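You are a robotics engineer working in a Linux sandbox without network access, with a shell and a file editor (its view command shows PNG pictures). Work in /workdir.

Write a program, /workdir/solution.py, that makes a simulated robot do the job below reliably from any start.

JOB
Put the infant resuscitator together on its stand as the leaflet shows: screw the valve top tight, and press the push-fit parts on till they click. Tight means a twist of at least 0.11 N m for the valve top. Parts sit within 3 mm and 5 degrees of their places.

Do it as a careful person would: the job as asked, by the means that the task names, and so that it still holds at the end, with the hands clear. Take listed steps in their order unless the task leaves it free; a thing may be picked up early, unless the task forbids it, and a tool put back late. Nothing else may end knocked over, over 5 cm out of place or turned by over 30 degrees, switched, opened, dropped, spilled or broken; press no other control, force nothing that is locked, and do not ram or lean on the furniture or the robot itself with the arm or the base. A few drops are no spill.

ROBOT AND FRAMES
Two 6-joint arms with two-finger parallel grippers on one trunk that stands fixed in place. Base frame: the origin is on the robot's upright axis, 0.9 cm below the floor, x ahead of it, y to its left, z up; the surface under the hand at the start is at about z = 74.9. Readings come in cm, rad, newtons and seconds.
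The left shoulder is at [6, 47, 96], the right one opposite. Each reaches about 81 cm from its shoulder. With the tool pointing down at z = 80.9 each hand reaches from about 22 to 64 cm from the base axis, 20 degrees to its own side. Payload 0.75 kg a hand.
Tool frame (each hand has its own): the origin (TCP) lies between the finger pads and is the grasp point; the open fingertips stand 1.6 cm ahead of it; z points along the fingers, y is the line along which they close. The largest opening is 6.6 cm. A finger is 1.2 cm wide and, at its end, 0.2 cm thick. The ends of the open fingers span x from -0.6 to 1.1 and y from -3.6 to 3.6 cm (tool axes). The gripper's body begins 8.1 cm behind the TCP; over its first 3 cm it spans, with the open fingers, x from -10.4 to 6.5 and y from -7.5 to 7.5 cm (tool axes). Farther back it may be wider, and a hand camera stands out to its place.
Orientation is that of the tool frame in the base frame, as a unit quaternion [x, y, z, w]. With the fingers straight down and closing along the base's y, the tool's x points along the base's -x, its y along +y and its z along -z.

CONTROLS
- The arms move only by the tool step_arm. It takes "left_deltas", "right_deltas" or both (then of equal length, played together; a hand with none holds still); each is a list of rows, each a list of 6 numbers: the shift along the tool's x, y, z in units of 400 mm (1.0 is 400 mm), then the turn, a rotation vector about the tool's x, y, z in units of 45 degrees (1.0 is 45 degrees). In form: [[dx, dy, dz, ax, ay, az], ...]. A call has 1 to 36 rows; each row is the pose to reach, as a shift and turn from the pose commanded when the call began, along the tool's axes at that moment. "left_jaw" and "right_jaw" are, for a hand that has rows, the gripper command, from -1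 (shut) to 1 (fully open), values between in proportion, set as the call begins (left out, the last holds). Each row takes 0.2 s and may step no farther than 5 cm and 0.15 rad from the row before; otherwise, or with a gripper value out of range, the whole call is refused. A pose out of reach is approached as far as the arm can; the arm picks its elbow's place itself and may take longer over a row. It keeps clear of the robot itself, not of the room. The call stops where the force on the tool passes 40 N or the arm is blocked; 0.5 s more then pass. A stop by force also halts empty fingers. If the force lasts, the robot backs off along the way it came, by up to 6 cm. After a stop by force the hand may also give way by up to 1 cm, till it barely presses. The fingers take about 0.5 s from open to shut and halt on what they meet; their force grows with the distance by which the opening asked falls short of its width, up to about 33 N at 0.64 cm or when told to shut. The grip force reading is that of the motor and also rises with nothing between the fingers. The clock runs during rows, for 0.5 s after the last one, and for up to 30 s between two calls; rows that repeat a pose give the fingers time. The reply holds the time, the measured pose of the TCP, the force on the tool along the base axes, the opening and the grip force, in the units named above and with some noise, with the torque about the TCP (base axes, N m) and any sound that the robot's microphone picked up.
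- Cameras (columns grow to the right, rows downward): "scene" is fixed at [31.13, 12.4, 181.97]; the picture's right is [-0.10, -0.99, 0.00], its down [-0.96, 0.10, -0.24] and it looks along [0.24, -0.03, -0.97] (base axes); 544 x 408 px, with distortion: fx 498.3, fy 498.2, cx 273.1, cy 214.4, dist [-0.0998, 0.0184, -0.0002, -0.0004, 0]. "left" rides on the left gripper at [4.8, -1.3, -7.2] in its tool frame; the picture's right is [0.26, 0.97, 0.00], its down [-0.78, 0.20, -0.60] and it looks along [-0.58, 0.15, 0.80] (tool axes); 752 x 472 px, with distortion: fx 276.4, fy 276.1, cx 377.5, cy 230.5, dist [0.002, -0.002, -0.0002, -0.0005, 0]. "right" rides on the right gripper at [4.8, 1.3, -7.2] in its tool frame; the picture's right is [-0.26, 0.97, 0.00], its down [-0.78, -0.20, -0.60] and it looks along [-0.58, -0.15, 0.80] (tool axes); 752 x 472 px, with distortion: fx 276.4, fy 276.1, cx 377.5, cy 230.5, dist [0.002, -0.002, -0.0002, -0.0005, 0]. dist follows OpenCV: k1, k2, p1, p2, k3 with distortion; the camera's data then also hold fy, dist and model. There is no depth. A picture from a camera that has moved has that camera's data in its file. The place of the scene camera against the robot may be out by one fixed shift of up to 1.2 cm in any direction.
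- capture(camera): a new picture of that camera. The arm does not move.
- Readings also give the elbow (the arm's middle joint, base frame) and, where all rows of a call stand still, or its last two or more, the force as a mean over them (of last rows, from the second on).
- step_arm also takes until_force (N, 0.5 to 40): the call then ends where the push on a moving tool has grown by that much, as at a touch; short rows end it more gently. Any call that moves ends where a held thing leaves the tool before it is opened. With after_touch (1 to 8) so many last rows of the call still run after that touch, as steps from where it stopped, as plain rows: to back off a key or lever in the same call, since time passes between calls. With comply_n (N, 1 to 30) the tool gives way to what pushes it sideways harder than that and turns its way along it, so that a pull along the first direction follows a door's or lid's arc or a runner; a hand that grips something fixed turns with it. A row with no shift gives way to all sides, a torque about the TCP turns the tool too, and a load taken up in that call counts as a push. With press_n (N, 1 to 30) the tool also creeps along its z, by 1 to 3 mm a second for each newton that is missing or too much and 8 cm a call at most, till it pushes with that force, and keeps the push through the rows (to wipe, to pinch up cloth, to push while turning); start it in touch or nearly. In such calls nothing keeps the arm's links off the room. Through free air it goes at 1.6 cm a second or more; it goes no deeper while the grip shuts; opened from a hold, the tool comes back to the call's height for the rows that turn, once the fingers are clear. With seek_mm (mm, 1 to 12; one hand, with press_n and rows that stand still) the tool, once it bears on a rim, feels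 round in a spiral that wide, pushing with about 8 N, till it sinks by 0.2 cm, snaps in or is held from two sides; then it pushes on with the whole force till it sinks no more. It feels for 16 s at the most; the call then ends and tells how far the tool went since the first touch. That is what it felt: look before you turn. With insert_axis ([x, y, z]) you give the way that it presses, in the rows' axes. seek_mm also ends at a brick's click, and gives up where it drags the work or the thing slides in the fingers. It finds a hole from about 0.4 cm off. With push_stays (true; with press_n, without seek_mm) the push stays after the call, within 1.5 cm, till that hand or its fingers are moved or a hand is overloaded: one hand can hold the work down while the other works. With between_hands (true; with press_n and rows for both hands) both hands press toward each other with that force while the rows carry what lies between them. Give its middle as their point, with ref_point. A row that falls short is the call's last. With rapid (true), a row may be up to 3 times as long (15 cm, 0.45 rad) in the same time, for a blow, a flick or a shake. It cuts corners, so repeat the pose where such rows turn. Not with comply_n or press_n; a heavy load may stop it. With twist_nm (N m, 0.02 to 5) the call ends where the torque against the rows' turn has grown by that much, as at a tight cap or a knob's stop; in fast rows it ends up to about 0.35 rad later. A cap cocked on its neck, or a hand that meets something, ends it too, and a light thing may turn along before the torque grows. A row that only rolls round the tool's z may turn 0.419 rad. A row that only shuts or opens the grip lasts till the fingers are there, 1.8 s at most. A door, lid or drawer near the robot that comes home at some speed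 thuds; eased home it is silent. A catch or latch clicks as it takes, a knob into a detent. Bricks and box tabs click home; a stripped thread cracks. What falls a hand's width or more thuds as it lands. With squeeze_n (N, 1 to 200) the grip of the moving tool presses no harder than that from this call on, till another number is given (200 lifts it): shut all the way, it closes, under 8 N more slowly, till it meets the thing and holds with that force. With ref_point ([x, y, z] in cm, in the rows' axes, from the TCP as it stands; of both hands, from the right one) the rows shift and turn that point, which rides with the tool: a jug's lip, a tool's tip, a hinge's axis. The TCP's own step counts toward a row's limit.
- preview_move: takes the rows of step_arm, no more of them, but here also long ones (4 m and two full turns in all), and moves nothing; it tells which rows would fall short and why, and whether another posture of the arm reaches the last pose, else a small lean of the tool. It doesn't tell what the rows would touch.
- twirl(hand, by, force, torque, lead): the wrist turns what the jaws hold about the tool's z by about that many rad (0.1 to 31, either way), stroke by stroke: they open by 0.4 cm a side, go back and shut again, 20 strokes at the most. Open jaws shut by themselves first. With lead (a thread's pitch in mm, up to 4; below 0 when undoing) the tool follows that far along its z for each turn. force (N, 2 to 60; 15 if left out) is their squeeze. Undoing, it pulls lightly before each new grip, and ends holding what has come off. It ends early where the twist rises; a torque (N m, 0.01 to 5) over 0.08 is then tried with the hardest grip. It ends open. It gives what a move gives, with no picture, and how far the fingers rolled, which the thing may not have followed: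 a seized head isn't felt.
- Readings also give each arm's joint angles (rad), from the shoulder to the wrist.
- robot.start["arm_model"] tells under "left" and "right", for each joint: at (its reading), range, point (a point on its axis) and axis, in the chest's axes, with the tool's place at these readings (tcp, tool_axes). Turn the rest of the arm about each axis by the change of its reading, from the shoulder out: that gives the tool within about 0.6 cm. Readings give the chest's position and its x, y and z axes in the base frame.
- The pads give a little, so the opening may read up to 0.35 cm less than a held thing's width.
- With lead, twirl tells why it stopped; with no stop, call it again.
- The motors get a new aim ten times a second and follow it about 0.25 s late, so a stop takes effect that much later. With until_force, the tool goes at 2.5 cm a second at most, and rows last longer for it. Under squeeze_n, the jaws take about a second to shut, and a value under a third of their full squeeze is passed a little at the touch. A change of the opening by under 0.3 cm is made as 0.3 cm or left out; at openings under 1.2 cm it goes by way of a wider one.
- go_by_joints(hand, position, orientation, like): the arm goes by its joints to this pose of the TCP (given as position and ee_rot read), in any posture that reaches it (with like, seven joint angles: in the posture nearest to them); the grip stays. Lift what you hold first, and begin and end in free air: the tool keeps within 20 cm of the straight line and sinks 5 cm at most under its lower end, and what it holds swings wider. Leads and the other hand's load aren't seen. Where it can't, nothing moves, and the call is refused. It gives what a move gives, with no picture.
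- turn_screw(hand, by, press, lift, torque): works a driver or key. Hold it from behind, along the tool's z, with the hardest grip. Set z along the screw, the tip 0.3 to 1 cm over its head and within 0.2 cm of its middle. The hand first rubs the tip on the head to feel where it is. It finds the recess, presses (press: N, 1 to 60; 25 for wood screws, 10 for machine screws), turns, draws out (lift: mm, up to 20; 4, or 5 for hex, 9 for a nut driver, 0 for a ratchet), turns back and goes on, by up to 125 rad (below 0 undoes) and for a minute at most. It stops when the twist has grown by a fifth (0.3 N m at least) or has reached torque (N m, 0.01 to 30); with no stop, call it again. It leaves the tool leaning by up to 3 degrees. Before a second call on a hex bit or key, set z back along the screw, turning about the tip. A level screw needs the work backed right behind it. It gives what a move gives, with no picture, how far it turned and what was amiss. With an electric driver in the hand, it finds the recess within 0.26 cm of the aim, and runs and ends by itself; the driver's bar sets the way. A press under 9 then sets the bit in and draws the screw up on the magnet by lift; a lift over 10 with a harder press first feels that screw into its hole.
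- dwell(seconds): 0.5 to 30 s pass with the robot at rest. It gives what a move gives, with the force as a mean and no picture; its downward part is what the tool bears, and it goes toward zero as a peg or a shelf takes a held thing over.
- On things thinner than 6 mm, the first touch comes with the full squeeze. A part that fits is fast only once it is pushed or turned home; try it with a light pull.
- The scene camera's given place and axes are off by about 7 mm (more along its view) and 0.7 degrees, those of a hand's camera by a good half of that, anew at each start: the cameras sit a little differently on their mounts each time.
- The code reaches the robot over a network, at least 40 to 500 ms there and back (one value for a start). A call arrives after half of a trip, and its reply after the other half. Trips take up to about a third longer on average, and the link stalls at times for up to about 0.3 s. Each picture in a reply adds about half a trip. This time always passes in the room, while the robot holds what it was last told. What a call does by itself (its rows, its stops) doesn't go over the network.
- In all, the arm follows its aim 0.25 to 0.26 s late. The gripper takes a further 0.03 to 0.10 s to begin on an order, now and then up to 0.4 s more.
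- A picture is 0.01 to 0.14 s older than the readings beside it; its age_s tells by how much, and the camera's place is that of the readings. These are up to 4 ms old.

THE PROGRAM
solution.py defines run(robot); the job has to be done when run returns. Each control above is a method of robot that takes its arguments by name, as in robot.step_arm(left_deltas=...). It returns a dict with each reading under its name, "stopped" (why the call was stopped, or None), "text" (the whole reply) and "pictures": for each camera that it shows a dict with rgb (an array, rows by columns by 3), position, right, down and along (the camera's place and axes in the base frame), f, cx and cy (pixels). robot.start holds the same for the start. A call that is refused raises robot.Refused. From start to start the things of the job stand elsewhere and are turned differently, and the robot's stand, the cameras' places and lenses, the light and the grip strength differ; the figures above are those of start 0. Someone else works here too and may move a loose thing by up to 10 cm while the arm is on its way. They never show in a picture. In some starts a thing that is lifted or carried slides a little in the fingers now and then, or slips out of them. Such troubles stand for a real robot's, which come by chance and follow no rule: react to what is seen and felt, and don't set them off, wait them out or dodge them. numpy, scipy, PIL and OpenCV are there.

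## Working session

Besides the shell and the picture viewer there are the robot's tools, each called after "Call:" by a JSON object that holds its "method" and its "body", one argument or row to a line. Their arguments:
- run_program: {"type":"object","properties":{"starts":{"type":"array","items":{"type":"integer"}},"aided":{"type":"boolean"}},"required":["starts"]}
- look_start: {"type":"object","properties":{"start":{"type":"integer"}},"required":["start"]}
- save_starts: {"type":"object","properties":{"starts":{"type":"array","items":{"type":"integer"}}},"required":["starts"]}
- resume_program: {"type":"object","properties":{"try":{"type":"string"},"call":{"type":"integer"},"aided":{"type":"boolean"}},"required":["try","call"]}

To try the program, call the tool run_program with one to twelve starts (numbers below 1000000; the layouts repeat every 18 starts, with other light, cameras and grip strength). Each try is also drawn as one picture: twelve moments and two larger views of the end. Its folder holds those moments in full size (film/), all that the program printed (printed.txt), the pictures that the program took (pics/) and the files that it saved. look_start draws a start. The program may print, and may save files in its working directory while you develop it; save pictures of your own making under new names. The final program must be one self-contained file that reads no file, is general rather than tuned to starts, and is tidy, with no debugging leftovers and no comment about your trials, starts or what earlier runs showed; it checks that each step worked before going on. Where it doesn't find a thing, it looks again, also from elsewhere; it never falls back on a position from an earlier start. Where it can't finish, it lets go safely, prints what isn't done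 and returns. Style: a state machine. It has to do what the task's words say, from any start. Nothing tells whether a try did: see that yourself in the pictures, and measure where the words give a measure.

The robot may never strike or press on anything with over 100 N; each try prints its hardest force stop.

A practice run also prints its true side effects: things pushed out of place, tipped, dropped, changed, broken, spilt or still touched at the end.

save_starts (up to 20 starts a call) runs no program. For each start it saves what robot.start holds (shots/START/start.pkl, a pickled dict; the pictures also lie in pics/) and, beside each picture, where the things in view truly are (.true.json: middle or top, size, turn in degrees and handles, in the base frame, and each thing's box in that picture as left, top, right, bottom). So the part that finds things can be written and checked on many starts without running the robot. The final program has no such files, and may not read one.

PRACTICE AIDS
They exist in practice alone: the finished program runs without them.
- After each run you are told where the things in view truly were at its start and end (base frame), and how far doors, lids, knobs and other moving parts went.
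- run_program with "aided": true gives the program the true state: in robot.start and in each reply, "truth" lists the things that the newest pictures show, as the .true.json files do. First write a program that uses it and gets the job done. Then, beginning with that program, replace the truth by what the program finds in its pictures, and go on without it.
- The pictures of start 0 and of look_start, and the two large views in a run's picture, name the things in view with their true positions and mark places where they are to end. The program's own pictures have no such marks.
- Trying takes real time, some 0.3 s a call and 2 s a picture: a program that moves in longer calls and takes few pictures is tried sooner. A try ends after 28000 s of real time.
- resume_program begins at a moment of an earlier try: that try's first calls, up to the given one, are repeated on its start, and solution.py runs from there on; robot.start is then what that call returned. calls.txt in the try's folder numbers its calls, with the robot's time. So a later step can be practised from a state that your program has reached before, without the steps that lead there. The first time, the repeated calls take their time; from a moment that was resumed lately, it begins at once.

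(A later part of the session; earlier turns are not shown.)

View /workdir/view/b.png

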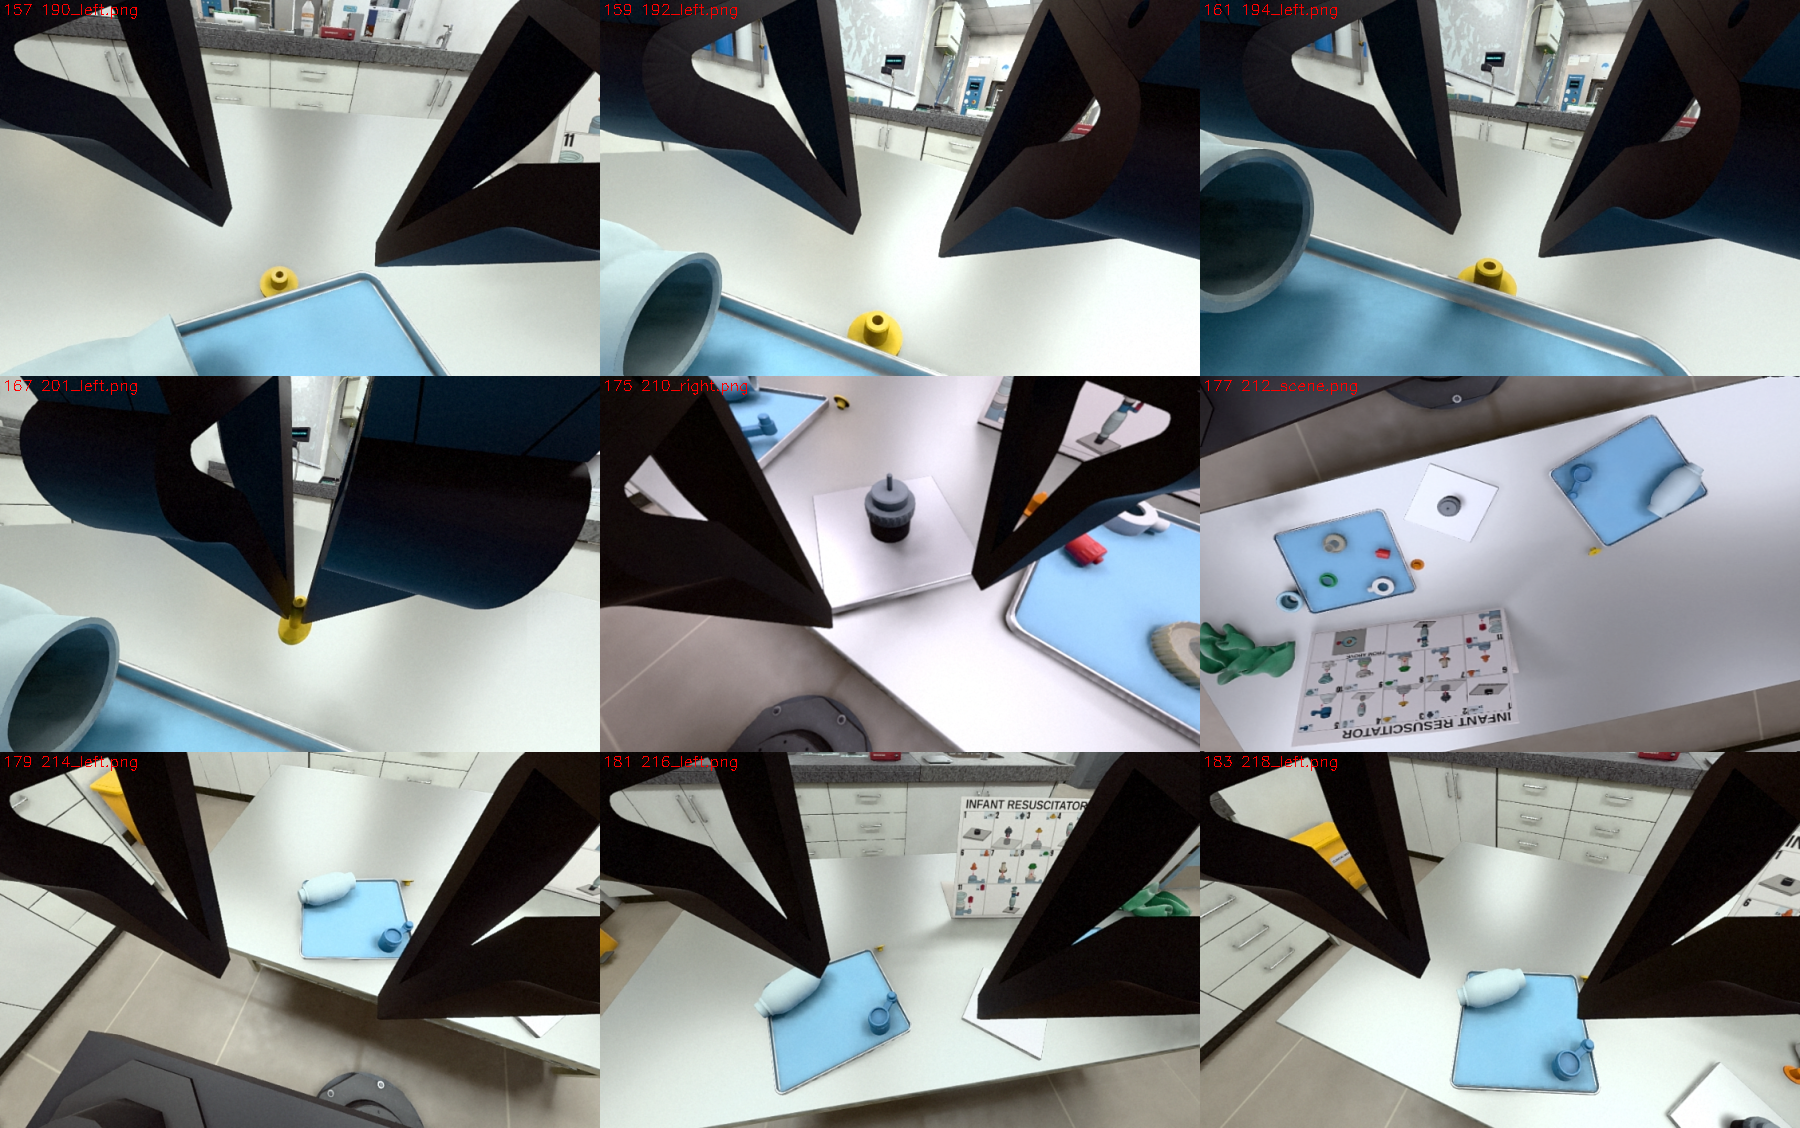

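View /workdir/view/a.png

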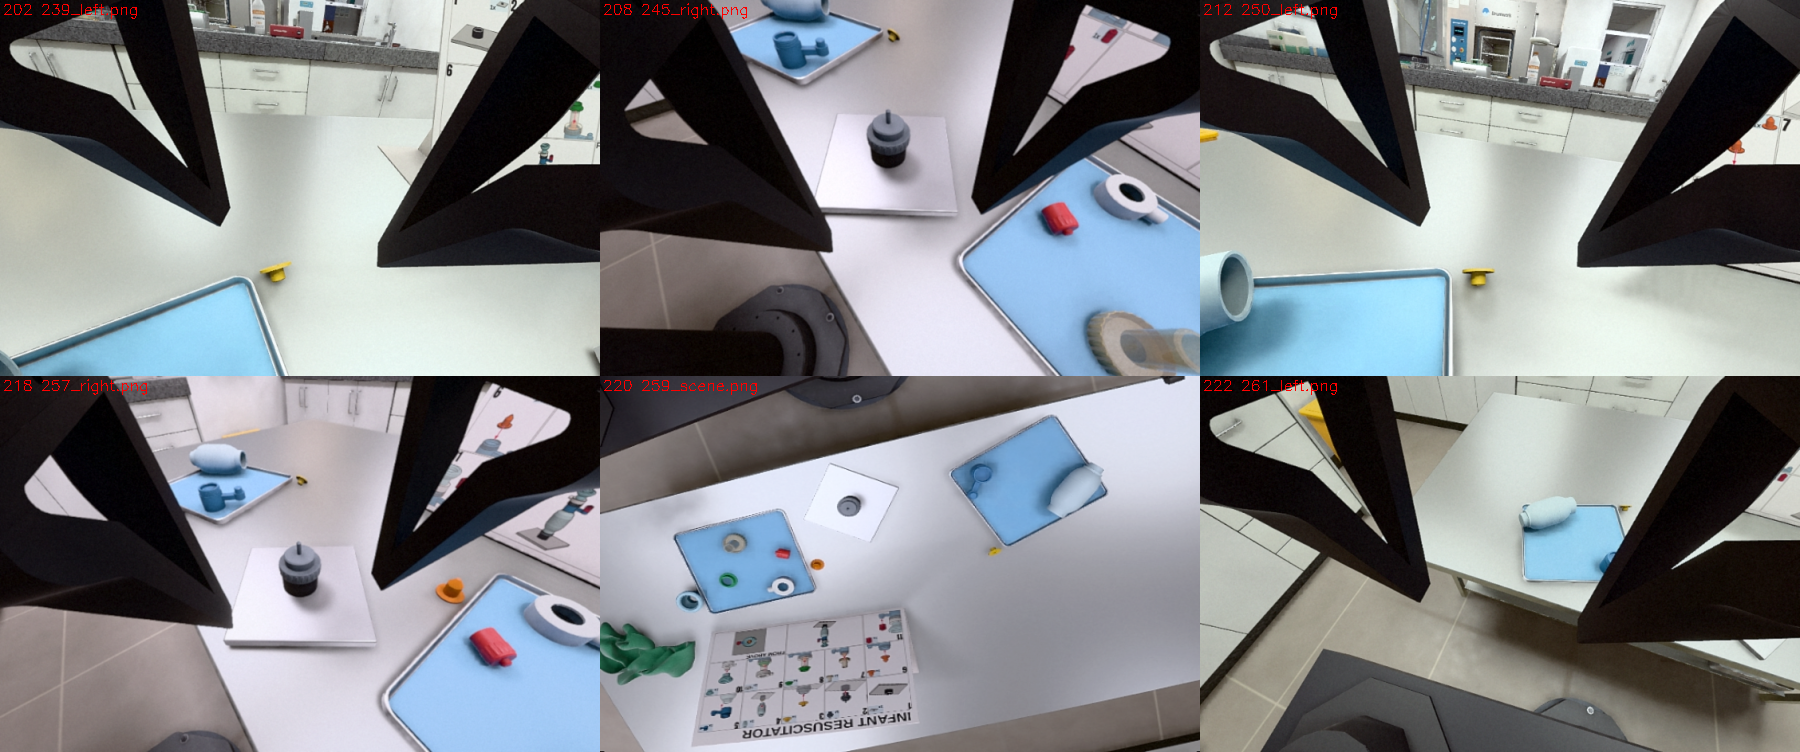

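```bash
cd /workdir; cat src/b_parts.py
```

```text
# ---------------------------------------------------------------------------------------------
# The things of the job
# ---------------------------------------------------------------------------------------------

YAWS = np.radians(np.arange(0, 360, 10))
LYING = spin(Y, np.pi / 2)
DOWN = spin(Y, np.pi)                           # the tool pointing down, closing along y
TIP = np.array([0.26, 0.0, 1.6])                # midway between the fingertips, in the tool frame


def pointing(yaw, tilt):
    """The tool pointing down, then swung forward by tilt toward the bearing yaw."""
    return spin(Z, yaw) @ spin(Y, -np.asarray(tilt)) @ DOWN


@dataclass(eq=False)
class Grip:
    """How a part is held: across its axis, at a height above its foot where it is so wide."""
    height: float
    width: float
    opening: float
    give: float = 0.12          # by how much the fingers close beyond that width, squashing a soft part to an oval
    bite: float = 0.0           # how far the fingertips reach past that place
    off: float = 0.0            # how far beside the axis, where a wall is pinched
    endwise: bool = False       # whether the jaws close along the axis instead
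    inverted: bool = False      # whether the fingers come from the side of the foot

    def misfit(self, gap):
        """Within -1 and 1 for the openings that shut fingers have in this grip."""
        excess = gap - self.width + self.give
        return excess / (0.2 + self.give if excess > 0 else 0.3 + 0.3 * self.give)

    def pose(self, yaw, tilt):
        """The tool's pose in the part's frame."""
        back = shift(*self.bite * UP - TIP)
        if self.endwise:
            return spin(Z, yaw) @ shift(z=self.height) @ LYING @ spin(Z, np.copysign(np.pi / 2, tilt)) @ back
        corner = 0.0 if self.bite else 0.5 * np.abs(np.sin(tilt))
        ahead = 0.4 * self.off * np.sin(tilt)
        place = spin(Z, yaw) @ shift(0, -self.off, self.height) @ spin(Y, np.pi * self.inverted)
        return place @ shift(ahead, 0, corner) @ pointing(0, tilt) @ back


@dataclass(eq=False)
class Kind:
    """A thing's shape, upright with its foot at the origin, and for a part how it is mounted."""
    name: str
    solids: list
    colour: list = None         # the ranges that its tint lies in
    grip: Grip = None
    fit: str = ""               # "push", "lay" or "screw"
    on: "Kind" = None           # what it is mounted on
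    seat: np.ndarray = None     # its pose on that
    entry: float = 0.0          # the heights above the seat where the two begin to overlap,
    narrows: float = 0.0        # where they begin to fit closely
    drop: float = 0.0           # and down to which the fingers bring it
    ledge: tuple = None         # radius and height of a face that the fingertips can press on
    faces: int = 1              # 2 if it lies on its side as readily as it stands
    spares: tuple = ()          # other grips, for awkward places
    capsized: Grip = None       # the grip for when it lies upside down

    def __post_init__(self):
        self.skins = [solid.skin(0.4 if i else np.clip(solid.size / 8, 0.4, 2.0))
                      for i, solid in enumerate(self.solids)]
        self.skin = np.vstack(self.skins)
        self.centre = self.solids[0].centre
        self.size = norm(self.skin - self.centre, axis=1).max()
        self.round = len(self.solids) == 1
        self.rise = self.entry + 1.5 - self.drop
        self.rough = 0.3 if self.size > 12 else 0.015        # how far the shape may be off

    @property
    def steady(self):
        """How far it can lean and still fall back on its foot."""
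        return np.arctan2(self.skin[self.skin[:, 2] < 0.05, 0].max(), self.skin[:, 2].mean())

    def squashed(self, across, width):
        squash = np.eye(4)
        squash[:3, :3] -= np.clip(1 - width / self.grip.width, 0, 0.6) * np.outer(across, across)
        return Kind(self.name, [Lathe(self.solids[0].a, squash)], self.colour)

    def rests(self):
        """For each face that it can lie on, the foot first: its poses on the ground, turned all round."""
        planes, downs = ConvexHull(self.skin - self.skin.mean(0)).equations, [-UP]
        for *down, depth in planes[(-planes[:, 3]).argsort()] if self.fit else []:
            stable = (planes @ np.r_[-depth * np.array(down), 1]).max() < 1e-3
            down = np.array([np.hypot(*down[:2]), 0, down[2]] if self.round else down)
            if stable and (downs @ down).max() < 0.95:
                downs.append(down)
        rests = []
        for x, y, z in downs:
            pose = spin(Y, np.arccos(np.clip(-z, -1, 1))) @ spin(Z, -np.arctan2(y, x))
            pose = shift(*-put(pose, self.centre)[:2], max(-put(pose, self.skin)[:, 2].min(), 0)) @ pose
            turns = 1 if self.round and abs(z) > 0.999 else int(np.clip(8 * self.size, 24, 73))
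            rests.append(spin(Z, np.arange(turns) * 2 * np.pi / turns) @ pose)
        return rests


STAND = Kind("stand", [
    Lathe([(1.47, 1.16), (1.97, 1.16), (1.97, 3.6), (1.47, 3.6)]),
    block((-7.2, 7.2), (-7.2, 7.2), (0, 1.16))],
    [(-0.25, 0.25), (-0.3, 0.3), (-9, -0.5)],
    Grip(2.3, 0.7, 2.6, off=1.5))
SOCKET = Kind("socket", STAND.solids[:1], STAND.colour)
HOUSING = Kind("intake housing", [
    Lathe([(0, 0), (1.27, 0), (1.27, 2.32), (2.17, 2.32), (2.17, 3.47), (1.57, 3.47), (1.57, 4.41), (0.21, 4.41),
           (0.21, 5.95), (0, 5.95)])],
    [(-0.25, 0.03), (-0.02, 0.2), (-1.7, -0.15)],
    Grip(2.6, 4.4, 6.4), "lay", STAND, shift(z=1.28), entry=2.35, narrows=2.35, ledge=(1.0, 4.41))
DISC = Kind("intake disc", [
    Lathe([(0.24, 0), (1.4, 0), (1.4, 0.16), (0.6, 0.16), (0.6, 1.15), (0.24, 1.15)])],
    [(-0.1, 0.33), (-9, -0.22), (-1.5, 9)],
    Grip(0.45, 1.18, 3.6, give=0.73), "lay", HOUSING, shift(z=4.5), entry=1.5, narrows=1.5, ledge=(1.05, 0.16))
BAG = Kind("bag", [
    Lathe([(0, 5), (1.79, 5), (1.79, 0), (2.0, 0), (2.0, 1.39), (2.56, 2.3), (2.92, 3.3), (3.09, 4.4), (3.08, 8.1),
           (3.02, 9.2), (2.78, 10.2), (1.96, 11.34), (1.96, 11.72), (1.57, 11.72), (1.57, 12.82), (0, 12.82)])],
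    [(-0.25, -0.06), (-0.02, 0.16), (-0.9, 9)],
    Grip(6.5, 6.02, 6.6, give=0.85, bite=1.0), "push", HOUSING, shift(z=3.52), entry=2.5, narrows=1.0,
    ledge=(1.35, 12.82), faces=2,
    spares=tuple(Grip(height, 6.02, 6.6, give=0.85, bite=0.6) for height in (4.3, 6.5, 8.7)))
BODY = Kind("valve body", [
    Lathe([(0, 0), (2.0, 0), (2.0, 2.91), (1.76, 2.91), (1.76, 3.88), (1.53, 3.88), (1.53, 3.44), (0, 3.44)]),
    Lathe([(0, 1.51), (1.0, 1.51), (1.0, 2.6), (0.7, 2.6), (0.7, 3.41), (0, 3.41)], shift(x=5.0)),
    block((1.8, 5.0), (-0.55, 0.55), (1.44, 2.34))],
    [(-9, -0.22), (0.22, 9), (-1.3, 0.1)],
    Grip(1.6, 4.0, 6.2), "push", BAG, shift(z=11.75), entry=1.2, narrows=1.2, ledge=(0.7, 3.44),
    capsized=Grip(1.3, 4.0, 6.2, inverted=True))
LIP = Kind("lip valve", [
    Lathe([(0, 0), (1.4, 0), (1.4, 0.19), (0.75, 0.19), (0.75, 1.61), (0.2, 2.45), (0, 2.45)])],
    [(0.15, 9), (-9, 0.1), (-1.4, 9)],
    Grip(0.75, 1.47, 3.8, give=0.33), "lay", BODY, shift(z=3.46), entry=0.5, narrows=0.5)
TOP = Kind("valve top", [
    Lathe([(0.78, 0), (2.22, 0), (2.22, 1.31), (1.04, 1.31), (1.04, 4.94), (0.78, 4.94)])],
    [(-0.12, 0.15), (-0.35, 0.05), (-0.9, 0.1)],
    Grip(0.35, 4.45, 6.4), "screw", BODY, shift(z=2.98), entry=3.0, narrows=1.05, drop=0.5,
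    capsized=Grip(0.9, 4.45, 6.4, inverted=True))
RING = Kind("membrane ring", [
    Lathe([(1.17, 0), (1.9, 0), (1.9, 0.1), (1.43, 0.1), (1.43, 1.06), (1.17, 1.06)])],
    [(-9, -0.24), (-9, 0.07), (-1.5, 0)],
    Grip(0.55, 0.4, 1.8, off=1.25), "lay", TOP, shift(z=1.35), entry=3.6, narrows=3.6, drop=3.15, ledge=(1.7, 0.1),
    capsized=Grip(0.6, 0.9, 2.2, off=1.48, inverted=True))
DIVERTER = Kind("exhaust diverter", [
    Lathe([(1.12, 1.4), (2.0, 1.4), (2.0, 0), (2.25, 0), (2.25, 1.6), (1.12, 1.6)]),
    Lathe([(0.52, 2.1), (0.65, 2.1), (0.65, 3.33), (0.52, 3.33)], shift(z=0.8) @ LYING)],
    [(-0.15, 0.05), (-0.08, 0.14), (-0.4, 9)],
    Grip(0.4, 4.5, 6.4), "push", TOP, shift(z=1.45), entry=3.6, narrows=2.2, ledge=(1.75, 1.6),
    capsized=Grip(1.1, 4.5, 6.4, inverted=True))
MASK = Kind("face mask", [
    Lathe([(1.24, 0), (1.51, 0), (1.51, 1.48), (2.43, 2.5), (2.8, 3.23), (2.8, 3.68), (2.55, 4), (2.08, 4),
           (1.77, 3.68), (1.77, 3.2), (1.24, 1.9)])],
    [(-0.42, -0.15), (0.02, 0.22), (-1.1, 9)],
    Grip(2.6, 5.55, 6.6, give=2.9), "push", TOP, shift(z=3.1), entry=1.9, narrows=1.8, ledge=(2.3, 4.0),
    capsized=Grip(3.6, 5.55, 6.6, give=2.9, inverted=True))
LIMITER = Kind("pressure limiter", [
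    Lathe([(0, 1.2), (0.78, 1.2), (0.78, 0), (1.02, 0), (1.03, 2.34), (0.37, 2.34), (0.37, 2.8), (0, 2.8)])],
    [(0.25, 9), (-0.7, 9), (-1.3, 9)],
    Grip(1.4, 2.05, 3.4, bite=0.4), "push", BODY, shift(5.0, 0, 2.57), entry=0.85, narrows=0.85,
    faces=2, spares=(Grip(1.4, 2.8, 4.2, bite=0.55, endwise=True),))
LIMITER_KNOB = Lathe([(0, 2.45), (0.28, 2.45), (0.28, 2.72), (0, 2.72)]).skin(0.08)
END_FOR_END = shift(z=2.34) @ spin(X, np.pi)    # leaves the limiter's barrel where it is
LEAFLET_ORDER = [HOUSING, DISC, BAG, BODY, LIP, TOP, RING, DIVERTER, MASK, LIMITER]

MAT = 0.8                       # the height of a tray's floor
TRAY = Kind("tray", [block((-11.6, 11.6), (-10.6, 10.6), (0, MAT))]
            + [block((11.6 * s, 12 * s), (-10.3, 10.3), (0, 1.4)) for s in (-1, 1)]
            + [block((-11.3, 11.3), (10.6 * s, 11 * s), (0, 1.4)) for s in (-1, 1)],
            [(-0.55, -0.18), (0.13, 0.35), (-0.6, 9)])
LEAFLET = Kind("leaflet", [Hull([(x, y, z) for x, z in ((-9.65, 0), (4.2, 26.5), (9.65, 0)) for y in (-21, 21)])])
LEAFLET_RULES = (0, 0.335, 0.625, 0.915, 1)     # how far up its face the edges and printed lines run
```

```bash
cd /workdir; cat src/f_world.py
```

```text
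# ---------------------------------------------------------------------------------------------
# The robot's picture of its surroundings
# ---------------------------------------------------------------------------------------------

FIXED = 1e-3
GRIPPER_BODY = [block((-2.7, 2.7), (-7.5, 7.5), (-12.5, -8.5), 0.2), block((-12, -3), (-2.6, 2.6), (-15, -10), 0.2),
                block((-3, 3), (-3.5, 3.5), (-22, -12.5), 0.2)]
UPPER_ARM, FOREARM = [block((-8, 3), (-4, 4), (0, 33))], [block((-3, 32), (-4, 4), (-3.5, 3.5))]
AROUND = unit([v for v in itertools.product((-1, 0, 1), repeat=3) if any(v)])


@functools.lru_cache(64)
def fingers(gap, margin):
    return [finger_piece(FINGER[a:b], gap, side, margin) for side in (-1, 1) for a, b in ((0, 2), (1, 5), (4, 6))]


class Fingertip(Hull):
    """The end of a finger; only its silhouette short of the cut is a true edge."""

    def edges(self, eye, step):
        points, ways, rim = super().edges(eye, step)
        keep = rim & (points[:, 2] > FINGER[1][0] + 0.1)
        return points[keep], ways[keep], rim[keep]


class World:
    """The table, the things on it and the hands, as far as the pictures have shown them."""

    def __init__(self, link):
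        self.link, self.estimate = link, Estimate()
        self.hands = [Hand(self, arm) for arm in link.arms]
        pictures = link.reply["pictures"]
        overhead = camera_pose(pictures["scene"])
        self.cameras = {"scene": Thing(self.estimate, None, None, overhead, [1.0] * 3 + [0.01] * 3)}
        for hand in self.hands:
            mount = inv(hand.arm.fk(hand.arm.q)) @ camera_pose(pictures[hand.side])
            self.cameras[hand.side] = Thing(self.estimate, None, hand, mount, [0.35, 0.3, 0.45] + [0.004] * 3)
        self.whites = {name: white_of(pictures[name]["rgb"]) for name in self.cameras}
        self.table = Thing(self.estimate, None, None, shift(z=74.0), [FIXED, FIXED, 1.2, 5e-4, 5e-4, 1e-4])
        self.things, self.furniture = {}, []
        self.false_leads = collections.defaultdict(list)     # where a close look did not bear a kind out
        self.edge = np.eye(4)   # a frame on the table's front edge, with x pointing inward
        self.whim = 0           # how much chance has a say in plans, so that one that failed is not just repeated
        self.dice = np.random.default_rng(0)

    @property
    def everything(self):
        return [*self.things.values(), *self.furniture]

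    def near(self, point, distance, *but):
        return [thing for thing in self.things.values() if thing not in but and norm(thing.centre - point) < distance]

    def inland(self, spots):
        """How far places are from the table's front edge."""
        return (spots[..., :2] - self.edge[:2, 3]) @ self.edge[:2, 0]

    def floor(self, spots):
        """The height of the table, a tray or the stand's plate at these places."""
        height = np.zeros(np.shape(spots)[:-1])
        for thing in self.everything:
            if thing.kind in (TRAY, STAND):
                *half, top = thing.kind.solids[thing.kind is STAND].corners.max(0)
                on_it = (np.abs((spots[..., :2] - thing.pose[:2, 3]) @ thing.pose[:2, :2]) < half).all(-1)
                height = np.where(on_it, top, height)
        return self.table.pose[2, 3] + height

    def footprints(self, hand):
        """Points of the table that are taken up by the trays' sides and all things but what this hand holds."""
        return np.vstack([put(thing.pose, np.vstack(thing.kind.skins[thing.kind is TRAY:]))[:, :2]
                          for thing in self.everything if thing.parent is not hand])

    def free_spots(self, hand, room):
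        """Places to set something down with that much room round it, the handiest first."""
        spots = np.stack(grid(np.arange(20.0, 70, 3), np.arange(-60.0, 61, 3)), 1)
        spots = np.c_[spots, self.floor(spots)]
        free = np.minimum(cKDTree(self.footprints(hand)).query(spots[:, :2])[0], self.inland(spots) - 4)
        reach = norm((spots - hand.arm.shoulder)[:, :2], axis=1)
        cost = (np.abs(reach - 52) + 0.2 * norm(spots - hand.pose[:3, 3], axis=1)
                + 10 * (room - free).clip(0) - 10 * (spots[:, 2] - self.table.pose[2, 3]))
        return spots[cost.argsort()]

    def look(self, camera):
        self.estimate.tidy()
        for hand in self.hands:
            hand.renew_play()
        picture = Picture(self.link.picture(camera), self.cameras[camera], self.whites[camera])
        for hand in self.hands:
            links = np.linalg.inv(hand.arm.links(hand.q)) @ picture.pose
            if hand.side == camera:
                picture.arms.append((fingers(hand.arm.gap, 0.09), links[6]))
            else:
                picture.arms += [(fingers(hand.arm.gap, 0.2) + GRIPPER_BODY, links[6]),
                                 (UPPER_ARM, links[1]), (FOREARM, links[2])]
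        return picture

    def screens(self, picture, but=None):
        """All that may hide a thing in this picture."""
        eye = picture.pose
        return picture.arms + [(thing.kind.solids, inv(thing.pose) @ eye) for thing in self.everything
                               if thing is not but and thing.kind is not TRAY]

    def expect(self, picture, thing):
        """A thing's pose in a picture's camera frame, and the covariance of that."""
        pose, rates = self.estimate.relative(picture.chain, thing.chain())
        return pose, rates @ self.estimate.covariance @ rates.T + np.diag([0.03 ** 2] * 3 + [0.002 ** 2] * 3)

    def measure(self, picture, thing, strict=False):
        """Fits a thing to a picture; if it is there, the estimate takes that in."""
        shape = thing.kind
        if thing.parent in self.hands and shape.grip.give > 0.2:
            arm = thing.parent.arm
            shape = shape.squashed(thing.pose_on(thing.parent)[1, :3], arm.gap + 0.003 * arm.grip_force)
        (pose, doubt), screens = self.expect(picture, thing), self.screens(picture, thing)
        fit = track(picture, shape, pose, doubt, screens)
        may_have_turned = shape is BODY and thing.parent is self.things.get(BAG)
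        if may_have_turned and fit.share > 0.2 and fit.quality < 0.55:
            turned = track(picture, shape, pose, doubt + np.diag([0, 0, 0, 0, 0, 0.2 ** 2]), screens)
            if turned.quality > max(fit.quality + 0.2, 0.6) and turned.share > 0.2:
                thing.loosen([0.02, 0.02, 0.02, 0.005, 0.005, 0.2])
                fit = turned
        if fit.quality > 0.58 and fit.share > 0.7 if strict else fit.seen:
            self.estimate.add(as_sighting(fit, picture, shape, thing.chain()))
        return fit

    def measure_above(self, picture, part):
        """Looks for a part that may have stuck on the way down to its seat; tells if it is there."""
        pose, doubt = self.expect(picture, part)
        screens = self.screens(picture, part)
        quality, rise = max((track(picture, part.kind, pose @ shift(z=rise), doubt, screens).quality, rise)
                            for rise in np.arange(0.5, part.kind.entry + 0.7, 0.5))
        if quality > 0.55:
            part.settle(part.parent, part.pose_on(part.parent) @ shift(z=rise), [0.2, 0.2, 0.3, 0.1, 0.1, 0.1])
        return quality > 0.55 and self.measure(picture, part).seen

    def mind_knob(self, picture, part):
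        """The limiter's ends have much the same edges, so the knob's colour decides; tells if they were mixed up."""
        if part.kind is not LIMITER:
            return False
        pose, screens = inv(picture.pose) @ part.pose, self.screens(picture, part)
        votes = []
        for this, that in itertools.permutations([pose, pose @ END_FOR_END]):
            points = put(this, LIMITER_KNOB)
            stands_out = picture.shows(points, screens) & picture.shows(3 * points, [(LIMITER.solids, inv(that))])
            red = likeness(picture.tints(picture.pixels(points)[None]), LIMITER.colour)
            votes.append(np.mean(stands_out * (red - 0.5)))
        mixed_up = votes[1] > votes[0] + 0.1
        if mixed_up:
            part.settle(part.parent, part.pose_on(part.parent) @ END_FOR_END, [0.1, 0.1, 0.1, 0.05, 0.05, FIXED])
        dbg('knob', *votes)
        return mixed_up

    def mind_hollow(self, picture, part):
        """The diverter has the same outline either way up; if it is darker inside its rim, it lies upside down."""
        if part.kind is not DIVERTER or abs(part.pose[2, 2]) < 0.85:
            return
        upright = part.pose[2, 2] > 0
        circles = np.multiply.outer([2.1, 1.7], spin(Z, YAWS)[:, :3, 0]) + 1.6 * upright * UP
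        rim, inside = picture.colours(picture.pixels(put(inv(picture.pose) @ part.pose, circles))).mean(2) + 5
        dbg('hollow', np.median(rim / inside))
        if (np.median(rim / inside) > 1.2) == upright:
            self.note(DIVERTER, part.pose @ shift(z=1.6) @ spin(X, np.pi), 0.2)

    def mind_spout(self, pictures, part):
        """Only its small spout shows how the diverter is turned, so that is judged from these pictures together."""
        if part.kind is not DIVERTER:
            return
        turns = np.radians(np.arange(-40, 41))
        score = sum(on_edges(picture, DIVERTER, inv(picture.pose) @ part.pose @ spin(Z, turns),
                             self.screens(picture, part), 2.0) for picture in pictures)
        turn = turns[(np.convolve(score - score.min(), [0.25, 0.5, 0.25], "same") - 25 * turns ** 2).argmax()]
        dbg('spout', np.degrees(turn), score[20:61:4] - score.max())
        if abs(turn) > 0.03:
            part.settle(part.parent, part.pose_on(part.parent) @ spin(Z, turn), [0.03] * 3 + [0.01] * 3)

    def measure_fingers(self, picture, hand):
        """Finds how a hand's camera sits, from the open fingers in its picture."""
        tips = Kind("fingers", [Fingertip(finger_piece(FINGER[:2], hand.arm.gap, side).corners) for side in (-1, 1)])
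        expected, doubt = self.expect(picture, hand)
        outline = Outline(picture, tips, expected, spacing=6.0)
        shifts = np.stack(grid(*[np.arange(-1.3, 1.31, 0.1)] * 3), 1)
        pixels = picture.pixels(put(expected, outline.points + shifts[:, None]))
        light, dark = (np.log(picture.colours(pixels + k * outline.normals).mean(2).clip(0) + 20) for k in (3, -3))
        start = expected @ shift(*shifts[np.sqrt(np.abs(light - dark)).mean(1).argmax()])
        fit = snap(picture, tips, start, expected, doubt, (), (4.0, 2.5, 1.5, 1.0, 0.7))
        if fit.quality > 0.7:
            self.estimate.add(as_sighting(fit, picture, tips, hand.chain()))
        return fit.quality > 0.7

    def let_fall(self, part):
        """Notes that a part which was let go just above the ground now rests on it."""
        rests, spot = np.concatenate(part.kind.rests), part.centre
        axes = slice(2 if part.kind.round else 0, 3)
        nearest = rests[(rests * part.pose)[:, :3, axes].sum((1, 2)).argmax()]
        self.note(part.kind, shift(*spot[:2], self.floor(spot)) @ nearest, 0.5)

    def note(self, kind, pose, spread):
        """Notes that a thing rests on the table or in a tray, about so near this pose in the base frame."""
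        upright = abs(pose[2, 2]) > 0.99
        spread = [spread, spread, 0.03 if upright else 0.1, 0.002, 0.002, FIXED if kind.round and upright else 0.15]
        pose = inv(self.table.pose) @ pose
        if kind in (TRAY, LEAFLET):
            self.furniture.append(Thing(self.estimate, kind, self.table, pose, spread))
            return self.furniture[-1]
        return self.place(kind, self.table, pose, spread)

    def place(self, kind, parent, pose, spread):
        if kind in self.things:
            self.things[kind].settle(parent, pose, spread)
        else:
            self.things[kind] = Thing(self.estimate, kind, parent, pose, spread)
        return self.things[kind]

    def forget(self, *kinds):
        for thing in self.everything:
            if thing.kind in kinds:
                del self.estimate.current[thing]
                self.things.pop(thing.kind, None)
        self.furniture = [thing for thing in self.furniture if thing.kind not in kinds]


class Space:
    """What one hand has to keep clear of at this moment."""

    def __init__(self, hand, ignore=(), also=(), bare=None):
        world = hand.world
        self.hand, self.world = hand, world
        things = [thing for thing in world.everything if thing not in ignore]
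        self.load = [put(thing.pose_on(hand), thing.kind.skin[::9]) for thing in things if thing.parent is hand]
        cloud = [put(thing.pose, thing.kind.skin) for thing in things if thing.parent is not hand]
        cloud += [put(bare.pose, skin) for skin in bare.kind.skins[1:]] if bare else []
        for q, gap in [(hand.other.q, hand.other.arm.gap), *also]:
            centres, radii = hand.other.balls(q, gap)
            cloud.append((centres[:, None] + 1.45 * radii[:, None, None] * AROUND).reshape(-1, 3))
        self.cloud = cKDTree(np.vstack(cloud))

    def clearance(self, q, gap):
        centres, radii = self.hand.balls(q, gap, self.load)
        from_things = self.cloud.query(centres, distance_upper_bound=8)[0]
        from_trunk = np.maximum(centres[..., 0] - 17, centres[..., 2] - 85)
        from_floor = centres[..., 2] - self.world.floor(centres)
        return (np.min([from_things, from_trunk, from_floor], 0) - radii).min(-1)

    def cost(self, q, gap):
        """How awkward postures are; infinite for those out of reach or in collision."""
        room = self.hand.room(q)
        able = room.min(-1) > 0
        clear = np.full(able.shape, -1.0)
        clear[able] = self.clearance(q[able], gap)
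        cost = (np.exp(-room.clip(0) / 0.25).sum(-1) + np.exp(-np.abs(q[..., 4]) / 0.25) + np.exp(-clear.clip(0) / 0.5)
                + 0.15 * np.abs(np.sin(q[..., 3])) + 0.03 * np.abs(q[..., 5]) + 0.05 * np.abs(q[..., 3]))
        return np.where(clear > 0, cost, np.inf)

    def postures(self, poses, gap, *on_the_way):
        """For each tool pose the better posture and its cost: the worst of it and of the poses on the way to it."""
        best, least = 0.0, np.full(len(poses), np.inf)
        for wrist in ([0, 0, 0, 0, 900, 0], [0, 0, 0, 0, -900, 0]):
            q = self.hand.arm.ik(poses, np.array(wrist))
            cost = np.where(np.abs(q[:, 3]) < 2.0, 0.0, np.inf)
            for others in (poses, *on_the_way):
                left = np.isfinite(cost)
                there = self.hand.arm.ik(others[left], q[left])
                swing = np.abs(there - q[left]).max(1)
                cost[left] = np.maximum(cost[left], self.cost(there, gap) + swing ** 2)
            best, least = np.where((cost < least)[:, None], q, best), np.minimum(cost, least)
        return best, least - 0.1 * self.world.whim * self.world.dice.gumbel(size=len(least))

    def from_above(self, poses, gap, rise):
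        return self.postures(poses, gap, raised(poses, rise), raised(poses, rise / 2.5))


class Hand(Tool):
    """Moves a tool to true poses, clear of what is known to be around."""

    def __init__(self, world, arm):
        super().__init__(world.estimate, arm)
        self.world, self.side, self.picture = world, arm.side, None
        self.outward = 1 if arm.side == "left" else -1
        self.rest = np.array([0.0, -0.35, 1.95, 0.0, 1.3, 0.0])

    @property
    def other(self):
        return next(hand for hand in self.world.hands if hand is not self)

    def look(self):
        self.picture = self.world.look(self.side)
        return self.picture

    def room(self, q):
        """How far each joint is from the end of its range."""
        return np.minimum(q - self.offsets.value - self.arm.low, self.arm.high - q + self.offsets.value)

    def balls(self, q, gap, load=()):
        """Centres and radii of balls that cover the forearm, the gripper and its load, with a margin."""
        cuts = np.array(FINGER)[::-1]
        balls = [(x, y, -10.4, 3.0) for x in (-1, 1) for y in (-6, -3, 0, 3, 6)]
        balls += [(-5, 0, -12.5, 3.5), (-8.5, 0, -12.3, 4.6), (5.3, -1.4 * self.outward, -7.8, 2.2)]
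        balls += [(0, 0, z, 4.8) for z in (-14, -17, -20)]
        for z in (1.35, 0.7, -0.2, -1.3, -2.7, -4.6, -6.8):
            x0, x1, inner, _, outer = (np.interp(z, cuts[:, 0], column) for column in cuts.T[1:])
            r = max((outer - inner) / 2, 0.22)
            balls += [(x, side * (gap + inner + outer) / 2, z, r + 0.08 * (1.6 - z))
                      for x in np.linspace(x0 + r, x1 - r, 3) for side in (-1, 1)]
        balls = np.array(balls + [(*point, 0.4) for points in load for point in points])
        links = self.arm.links(q)
        forearm = np.outer(np.linspace(0, 25, 6), [1, 0, 0])
        centres = [points @ np.swapaxes(link[..., :3, :3], -1, -2) + link[..., None, :3, 3]
                   for points, link in ((balls[:, :3], links[6]), (forearm, links[2]))]
        return np.concatenate(centres, -2), np.r_[balls[:, 3], np.full(len(forearm), 5.5)]

    def ways(self, start, goal, detours):
        """Ways between two postures, the shortest first: straight, over the top, and by some random detours."""
        ends = []
        for q in (start, goal):
            inward = -spin(Z, q[0])[:3, 0]
            vias = [self.arm.ik(shift(*up * UP + back * inward) @ self.arm.fk(q), q)
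                    for up, back in ((5, 2), (12, 6), (3, 12), (22, 14))]
            vias += list(q + self.world.dice.normal(0, 7 / LEVERS, (detours, 6)))
            ends.append([[]] + [[via] for via in vias if self.room(via).min() > 0])
        folded = [np.r_[q[0], self.rest[1:]] for q in (start, goal)]
        ways = [np.array([start, *a, *middle, *b, goal]) for a in ends[0] for b in ends[1] for middle in ([], folded)]
        return sorted(ways, key=lambda way: (np.abs(np.diff(way, axis=0)) @ LEVERS).sum())

    def travel(self, goal, jaw=None):
        """Goes to a posture by the shortest way that is clear."""
        if not self.arm.anchored:
            self.arm.anchor()
        space = Space(self)
        gaps = {self.arm.gap, self.arm.gap if jaw is None else jaw}
        for wanted, detours in ((1.5, 0), (0.8, 0), (0.8, 15), (0.3, 15)):
            for way in self.ways(self.q, goal, detours):
                along = np.r_[0, (np.abs(np.diff(way, axis=0)) @ LEVERS).cumsum()]
                at = np.linspace(0, along[-1], int(along[-1] / 2) + 2)
                path = np.stack([np.interp(at, along, joint) for joint in way.T], 1)
                clear = np.min([space.clearance(path, gap) for gap in gaps], 0)
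                needed = np.minimum(np.minimum(clear[0] + 0.03 * at, clear[-1] + 0.03 * at[::-1]) - 0.15, wanted)
                if (clear >= needed).all():
                    dbg('way', wanted, detours) if wanted < 1 else 0
                    return self.arm.follow([self.as_read(q) for q in way[1:]], jaw=jaw)
        raise Trouble(f"no clear way for the {self.side} arm")

    def park(self):
        if np.abs(self.q - self.rest).max() > 0.1:
            self.travel(self.rest)

    def line(self, pose, pace=0.3, **options):
        """Goes straight to a pose."""
        q, start = self.q, self.pose
        step = between(start, pose)
        path = []
        for share in np.linspace(0, 1, int(norm(step * np.repeat([0.7, 10], 3))) + 2)[1:]:
            q = self.arm.ik(start @ change(share * step), q)
            if (self.room(q) < -np.array([0.04, 0.04, 0.12, 0.04, 0.04, 0.04])).any():
                raise Trouble(f"out of the {self.side} arm's reach")
            path.append(self.as_read(q))
        self.arm.follow(path, pace, **options)

    def withdraw(self):
        """Draws the open fingers off what they are round, by the easiest way that does not brush it."""
        angle = np.radians(np.arange(-90, 91, 15))
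        far = np.array([[1.5], [3.0], [4.5]])
        poses = self.pose @ shift(far * np.sin(angle), 0, -far * np.cos(angle))
        q = self.arm.ik(poses, self.q)
        room, clear = self.room(q).min(-1), Space(self).clearance(q, self.arm.gap)
        cost = np.exp(-room / 0.05) + np.exp(-clear / 0.3) + ((q - self.q) ** 2).max(-1)
        self.line(poses[-1, (cost.sum(0) + 0.5 * angle ** 2 - 0.15 * poses[-1, :, 2, 3]).argmin()])

    def correct(self, pose, point=TIP, tolerance=0.08, free=True):
        """Brings a point of the tool right above or below its place in a pose, mostly by the wrist."""
        ease, behind = np.array([0.7, 0.3, 0.6, 4.0, 4.0, 0.0]), np.zeros(6)
        for _ in range(4):
            at = put(self.pose, point)
            miss = (put(pose, point) - at)[:2]
            if norm(miss) < tolerance:
                break
            rates = self.arm.rates(self.q, at)[:2] * ease
            q = self.arm.q + ease * (rates.T @ np.linalg.solve(rates @ rates.T + 50 * np.eye(2), miss))
            self.arm.follow([q + behind], 0.15, free)
            behind += 0.0 if free else 0.3 * (q - self.arm.q)

    def above(self, pose, point=TIP):
        """How far a point of the tool is above its place in a pose."""
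        return put(self.pose, point)[2] - put(pose, point)[2]

    def arrive(self, pose, point=TIP, tolerance=0.35):
        """Goes to a pose close by, in as many steps as it takes; tells if a point of the tool has got there."""
        for count, short in enumerate((0.1, 0, 0, 0, 0)):
            self.line(shift(z=short) @ pose, 0.15)
            if self.above(pose, point) < 0.4:
                self.correct(pose, point)
            elif count >= 2:
                break
            if abs(self.above(pose, point)) < 0.14:
                break
        return abs(self.above(pose, point)) < tolerance

    def press(self, pose, point, most):
        """Pushes down toward a pose, ever harder, until something clicks."""
        clicks = self.arm.link.clicks
        for force in [4, *np.arange(4, most, 3), most]:
            above = self.above(pose, point)
            if self.arm.link.clicks > clicks or above < -0.6:
                break
            if self.arm.drive([self.bearing(shift(z=above) @ pose, -force * UP, point)] * 3):
                break
        dbg('press', force, put(self.pose, point) - put(pose, point), self.arm.link.reply[self.side + '_ft_force'])

    def bearing(self, pose, force, point=TIP):
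        """Where to aim the motors so that the tool stands at a pose and pushes with a force at a point of it."""
        q = self.as_read(self.arm.ik(pose, self.q))
        load = force @ self.arm.rates(q, put(self.arm.fk(q), point))[:3]
        return q + self.arm.sag(q) + self.arm.urge * self.arm.friction + load / STIFFNESS

    def touch(self, grip):
        """Shuts the fingers gently; in a pinch they first come near the wall, so as not to fling the part."""
        if grip.off:
            self.arm.set_jaw(grip.width + 0.05)
        self.arm.set_jaw(0, GENTLY)

    def relax(self):
        """Stops pushing, without moving."""
        self.arm.urge = np.zeros(6)
        self.arm.glide(self.bearing(self.pose, -1.5 * UP))

    def get_clear(self):
        """Lets go of whatever is between the fingers and goes to rest."""
        if Space(self).clearance(self.q, self.arm.gap) < 2:
            if self.arm.gripping:
                self.arm.set_jaw(min(self.arm.gap + 1.5, OPEN))
            self.withdraw()
        self.park()

    def broadside(self, point, way):
        """How far round from the arm's line something at this place that points this way is seen from the side."""
        return wrap(2 * (azimuth(way) - azimuth(point - self.arm.shoulder)) + np.pi) / 2

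    def view(self, point, distance=18.0, elevation=0.9, bearing=0.0, also=()):
        """Points the camera at a place: from about that far and high, and that much round from the arm's line."""
        camera = self.world.cameras[self.side].pose_on(self)[:3, 3]
        far, high, round_by, ahead = grid([0, 3, 6, 10, 16, 24], [-0.45, -0.3, -0.15, 0, 0.15, 0.3],
                                          [-0.6, -0.3, 0, 0.3, 0.6], [0.25, 0.6, 0.85])
        ray = unit(np.stack([-np.sin(ahead), np.full(len(far), 0.15 * self.outward), np.cos(ahead)], 1))
        x, y, _ = point - self.arm.shoulder
        poses = (shift(*point) @ pointing(np.arctan2(y, x) + bearing + round_by, np.pi / 2 - elevation - high - ahead)
                 @ shift(*-(camera + ray * (distance + far)[:, None]).T))
        q, cost = Space(self, also=also).postures(poses, OPEN, shift(z=-1.5) @ poses)
        cost += 0.07 * far + 4 * high ** 2 + 0.8 * round_by ** 2
        if np.isinf(cost.min()):
            raise Trouble(f"the {self.side} camera cannot be brought to see {np.round(point)}")
        self.travel(q[cost.argmin()], jaw=OPEN)
```

```bash
cd /workdir; cmp solution.py dev/final_v4.py && echo "solution = v4"; cat dev/sim.py; cat build.py
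```

```text
solution = v4
"sim.py 'layouts' 'seeds' [v]: the state machine on a kinematic stand-in; seed>0 moves parts, seed>=100 also tips them"
import sys;sys.path.insert(0,'/workdir/dev')
import os,main,lib,pickle,time,traceback,multiprocessing as mp
from main import *
np.set_printoptions(precision=2,suppress=True,linewidth=220)
KINDS={k.name:k for k in vars(main).values() if isinstance(k,Kind)}
S=pickle.load(open('/workdir/runs/026_start42/log.pkl','rb'))[3]
for p in S['pictures'].values():p['rgb']=lib.rgb(p).astype(np.float32)
V='v' in sys.argv
class G:pass
main.dbg=lambda *a:(a[0] is not None and isinstance(a[0],str) and a[0]=='way' and G.notes.append('way%s:%s'%(a[1:],G.state)),V and print('    dbg',*a));main.truth=lambda k:''
main.print=lambda *a:(G.out.append(a[0]),V and print(*a))
class R:
    start=S;Refused=KeyError
    def __init__(s):s.k=Link(s);s.o=dict(S,pictures={});s.n=0
    def capture(s,camera):return dict(pictures={camera:S['pictures'][camera]})
    def go_by_joints(s,hand,**kw):
        for a in s.k.arms:
            if a.side==hand:a.aim=a.q+a.sag(a.q)
        return dict(s.o)
    def dwell(s,**kw):return dict(s.o)
    def step_arm(s,**kw):
        s.n+=1;j=G.job;heard=''
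        for a in s.k.arms:
            T=a.fk(a.aim);last=T
            for r in kw.get(a.side+'_deltas',[]):
                P=T@change(np.array(r)*np.repeat([40,np.pi/4],3));d=between(last,P);last=P;assert norm(d[:3])<5 and norm(d[3:])<.15,d
                a.aim=a.ik(P,a.aim);a.q=np.clip(a.q,a.aim-a.sag(a.aim)-FRICTION,a.aim-a.sag(a.aim)+FRICTION)
                if G.pressing:a.q=G.pressing[a.side]
            if a.side+'_jaw' in kw:
                g=(kw[a.side+'_jaw']+1)*3.3
                s.o[a.side+'_finger_gap']=g or {'hold_body':4,'squeeze_home':3.9,'pull_stand':.5,'square_up':2}.get(G.state) or (lambda g:g.width-g.give)((j.kind.capsized if lean(j.part.pose)>2.4 and j.kind.capsized else G.grip) if G.state=='pick' else j.kind.grip);s.o[a.side+'_grasp_force']=30*(not g)
            s.o[a.side+'_joint angles']=np.insert(a.q*a.mirror,2,0);s.o[a.side+'_position']=a.fk(a.q)[:3,3]
            s.o[a.side+'_torque']=[0,0,.3*(j.tries['stroke',5]>1)]
        if G.state=='screw':j.part.settle(j.things[BODY],j.seat,[.03]*6)
        if G.pressing and j.kind.fit=='push' and G.state in('press_home','squeeze_home'):heard='snap'
        return dict(s.o,heard=heard)
_close=Hand.touch
def close(s,grip):G.grip=grip;_close(s,grip)
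Hand.touch=close
_press=Hand.press
def press(s,*a):G.pressing={x.side:x.q.copy() for x in G.r.k.arms};_press(s,*a);G.pressing=None
Hand.press=press
def measure(w,pic,thing,strict=False):
    pose=inv(pic.pose)@thing.pose
    if put(pose,thing.kind.centre)[2]<2:return Fit(pose)
    o=Outline(pic,thing.kind,pose,w.screens(pic,thing),2.);return Fit(pose,.7*(o.enough and o.share>.15),o.share)
World.measure=measure;World.measure_above=World.mind_hollow=World.mind_spout=World.mind_knob=lambda *a:False
Job.sees=lambda s,hand,thing,*o:s.world.measure(hand.look(),thing).seen
def new(s,owner,spread,c=0):s.current[owner]=u=Unknown();return u
Estimate.new=new
def find_all(s,parts):
    for k in parts:
        if k not in s.world.things:s.world.note(k,G.poses[k],.1)
Search.find_all=find_all;Search.find_stand=lambda s:None
_post=Space.postures
def postures(s,poses,gap,*way):
    G.plan=(s,poses,gap,way);return _post(s,poses,gap,*way)
Space.postures=postures
def why():
    s,poses,gap,way=G.plan;a=s.hand.arm;best=[]
    for wr in(900,-900):
        q=a.ik(poses,np.array([0,0,0,0,wr,0]));Q=np.array([q]+[a.ik(p,q) for p in way]);ok=(np.minimum(Q-a.low,a.high-Q).min((0,2))>0)&(abs(q[:,3])<2)
        if ok.any():
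            c=s.clearance(Q[:,ok],gap)
            for i in c.min(0).argsort()[-int(os.environ.get("N",2)):]:
                q=Q[:,ok][c[:,i].argmin(),i];C,R=s.hand.balls(q,gap,s.load);d,k=s.cloud.query(C);b=(np.minimum(d,C[:,2]-s.world.floor(C))-R).argmin()
                print('   why',s.hand.side,ok.sum(),c[:,i],'ball',put(inv(a.fk(q)),C[b]),'at',s.cloud.data[k[b]],'q',q,'lean %.0f'%np.degrees(np.pi-lean(a.fk(q))))
def one(a):
    i,seed=a;G.out=[];G.pressing=None;G.r=r=R();G.job=j=Job(r);w=j.world;G.state='survey';t0=time.process_time()
    things,w.edge,table=pickle.load(open(f'/workdir/dev/lay/{i}.pkl','rb'));w.table.settle(None,table,0)
    for n,p in things:w.note(KINDS[n],p,.1)
    rng=np.random.default_rng(a)
    for k in LEAFLET_ORDER if seed else []:
        p=w.things[k].pose;c=w.things[k].centre;w.forget(k);cloud=cKDTree(np.vstack([put(t.pose,np.vstack(t.kind.skins[t.kind is TRAY:]))[:,:2] for t in w.everything]))
        for _ in range(30):
            P=shift(*spin(Z,rng.uniform(0,7))[:2,0]*rng.uniform(0,10))@shift(*c)@spin(Z,rng.uniform(0,7))@shift(*-c)@p;cc=put(P,k.centre)
            if seed>=100:R_=k.rests[rng.integers(len(k.rests))];P=shift(*cc[:2],w.floor(cc))@R_[rng.integers(len(R_))]
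            if w.floor(cc)==w.floor(c) and w.inland(cc)>5 and cloud.query(put(P,k.skin)[:,:2])[0].min()>1.2:p=P;break
        w.note(k,p,.1)
    G.poses={k:t.pose for k,t in w.things.items()}
    for h in j.hands:h.arm.follow([h.rest])
    state=j.calibrate;G.notes=notes=[]
    try:
        while state:
            G.state=state.__name__;k=j.kind
            if V:print(G.state,k and k.name,j.hand.side,j.hand.q)
            if G.state in('put_down','hand_over'):notes.append(G.state[0]+':'+k.name[-4:])
            if G.state=='recover':
                notes.append('[%s%s]'%(G.out[-1],' %s %s lean %.0f'%(k.name[-4:],j.part.centre[:2].round(),np.degrees(lean(j.part.pose))) if j.part else ''))
                if 'why' in sys.argv and j.tries['recover',len(j.to_do)]==1:why()
                if j.tries['recover',len(j.to_do)]>1:
                    if not k:break
                    for h in j.hands:
                        for x in (h.arm,r.k.arms[h.side=='right']):x.q=h.rest.copy();x.aim=h.rest.copy()
                    w.note(k,G.poses[k],.1).settle(w.things[k.on],inv(w.things[k.on].pose)@j.seats()[0],0);j.to_do.pop(0);notes[-1]='SKIP';state=j.approach if j.to_do else None;w.whim=0;continue
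            if G.state=='square_up' and not j.tries['square up',0]:h=w.things[HOUSING];h.settle(h.parent,h.pose_on(h.parent)@spin(Z,rng.choice([-.2,.2])),0)
            state=j.step(state)
    except Exception: notes.append(traceback.format_exc()[-600:])
    return a,notes,w.things[STAND].centre[:2].round(),time.process_time()-t0
if __name__=='__main__':
    A=[(i,s) for s in eval(sys.argv[2]) for i in eval(sys.argv[1])]
    for a,notes,c,t in map(one,A) if V else mp.Pool(2).imap(one,A):
        if notes:print(a,c,*notes,flush=True)
    print('cpu',t)
import glob,sys,re
src=''.join(open(f).read() for f in sorted(glob.glob('/workdir/src/?_*.py')))
open('/workdir/dev/main.py','w').write(src)
if 'final' in sys.argv: open('/workdir/solution.py','w').write(re.sub(r'(?m)^ *dbg\(.*\n','',src))
else: open('/workdir/solution.py','w').write("import sys; sys.path.insert(0,'/workdir/dev')\nfrom harness import run\n")
print(src.count('\n'),'lines')
```

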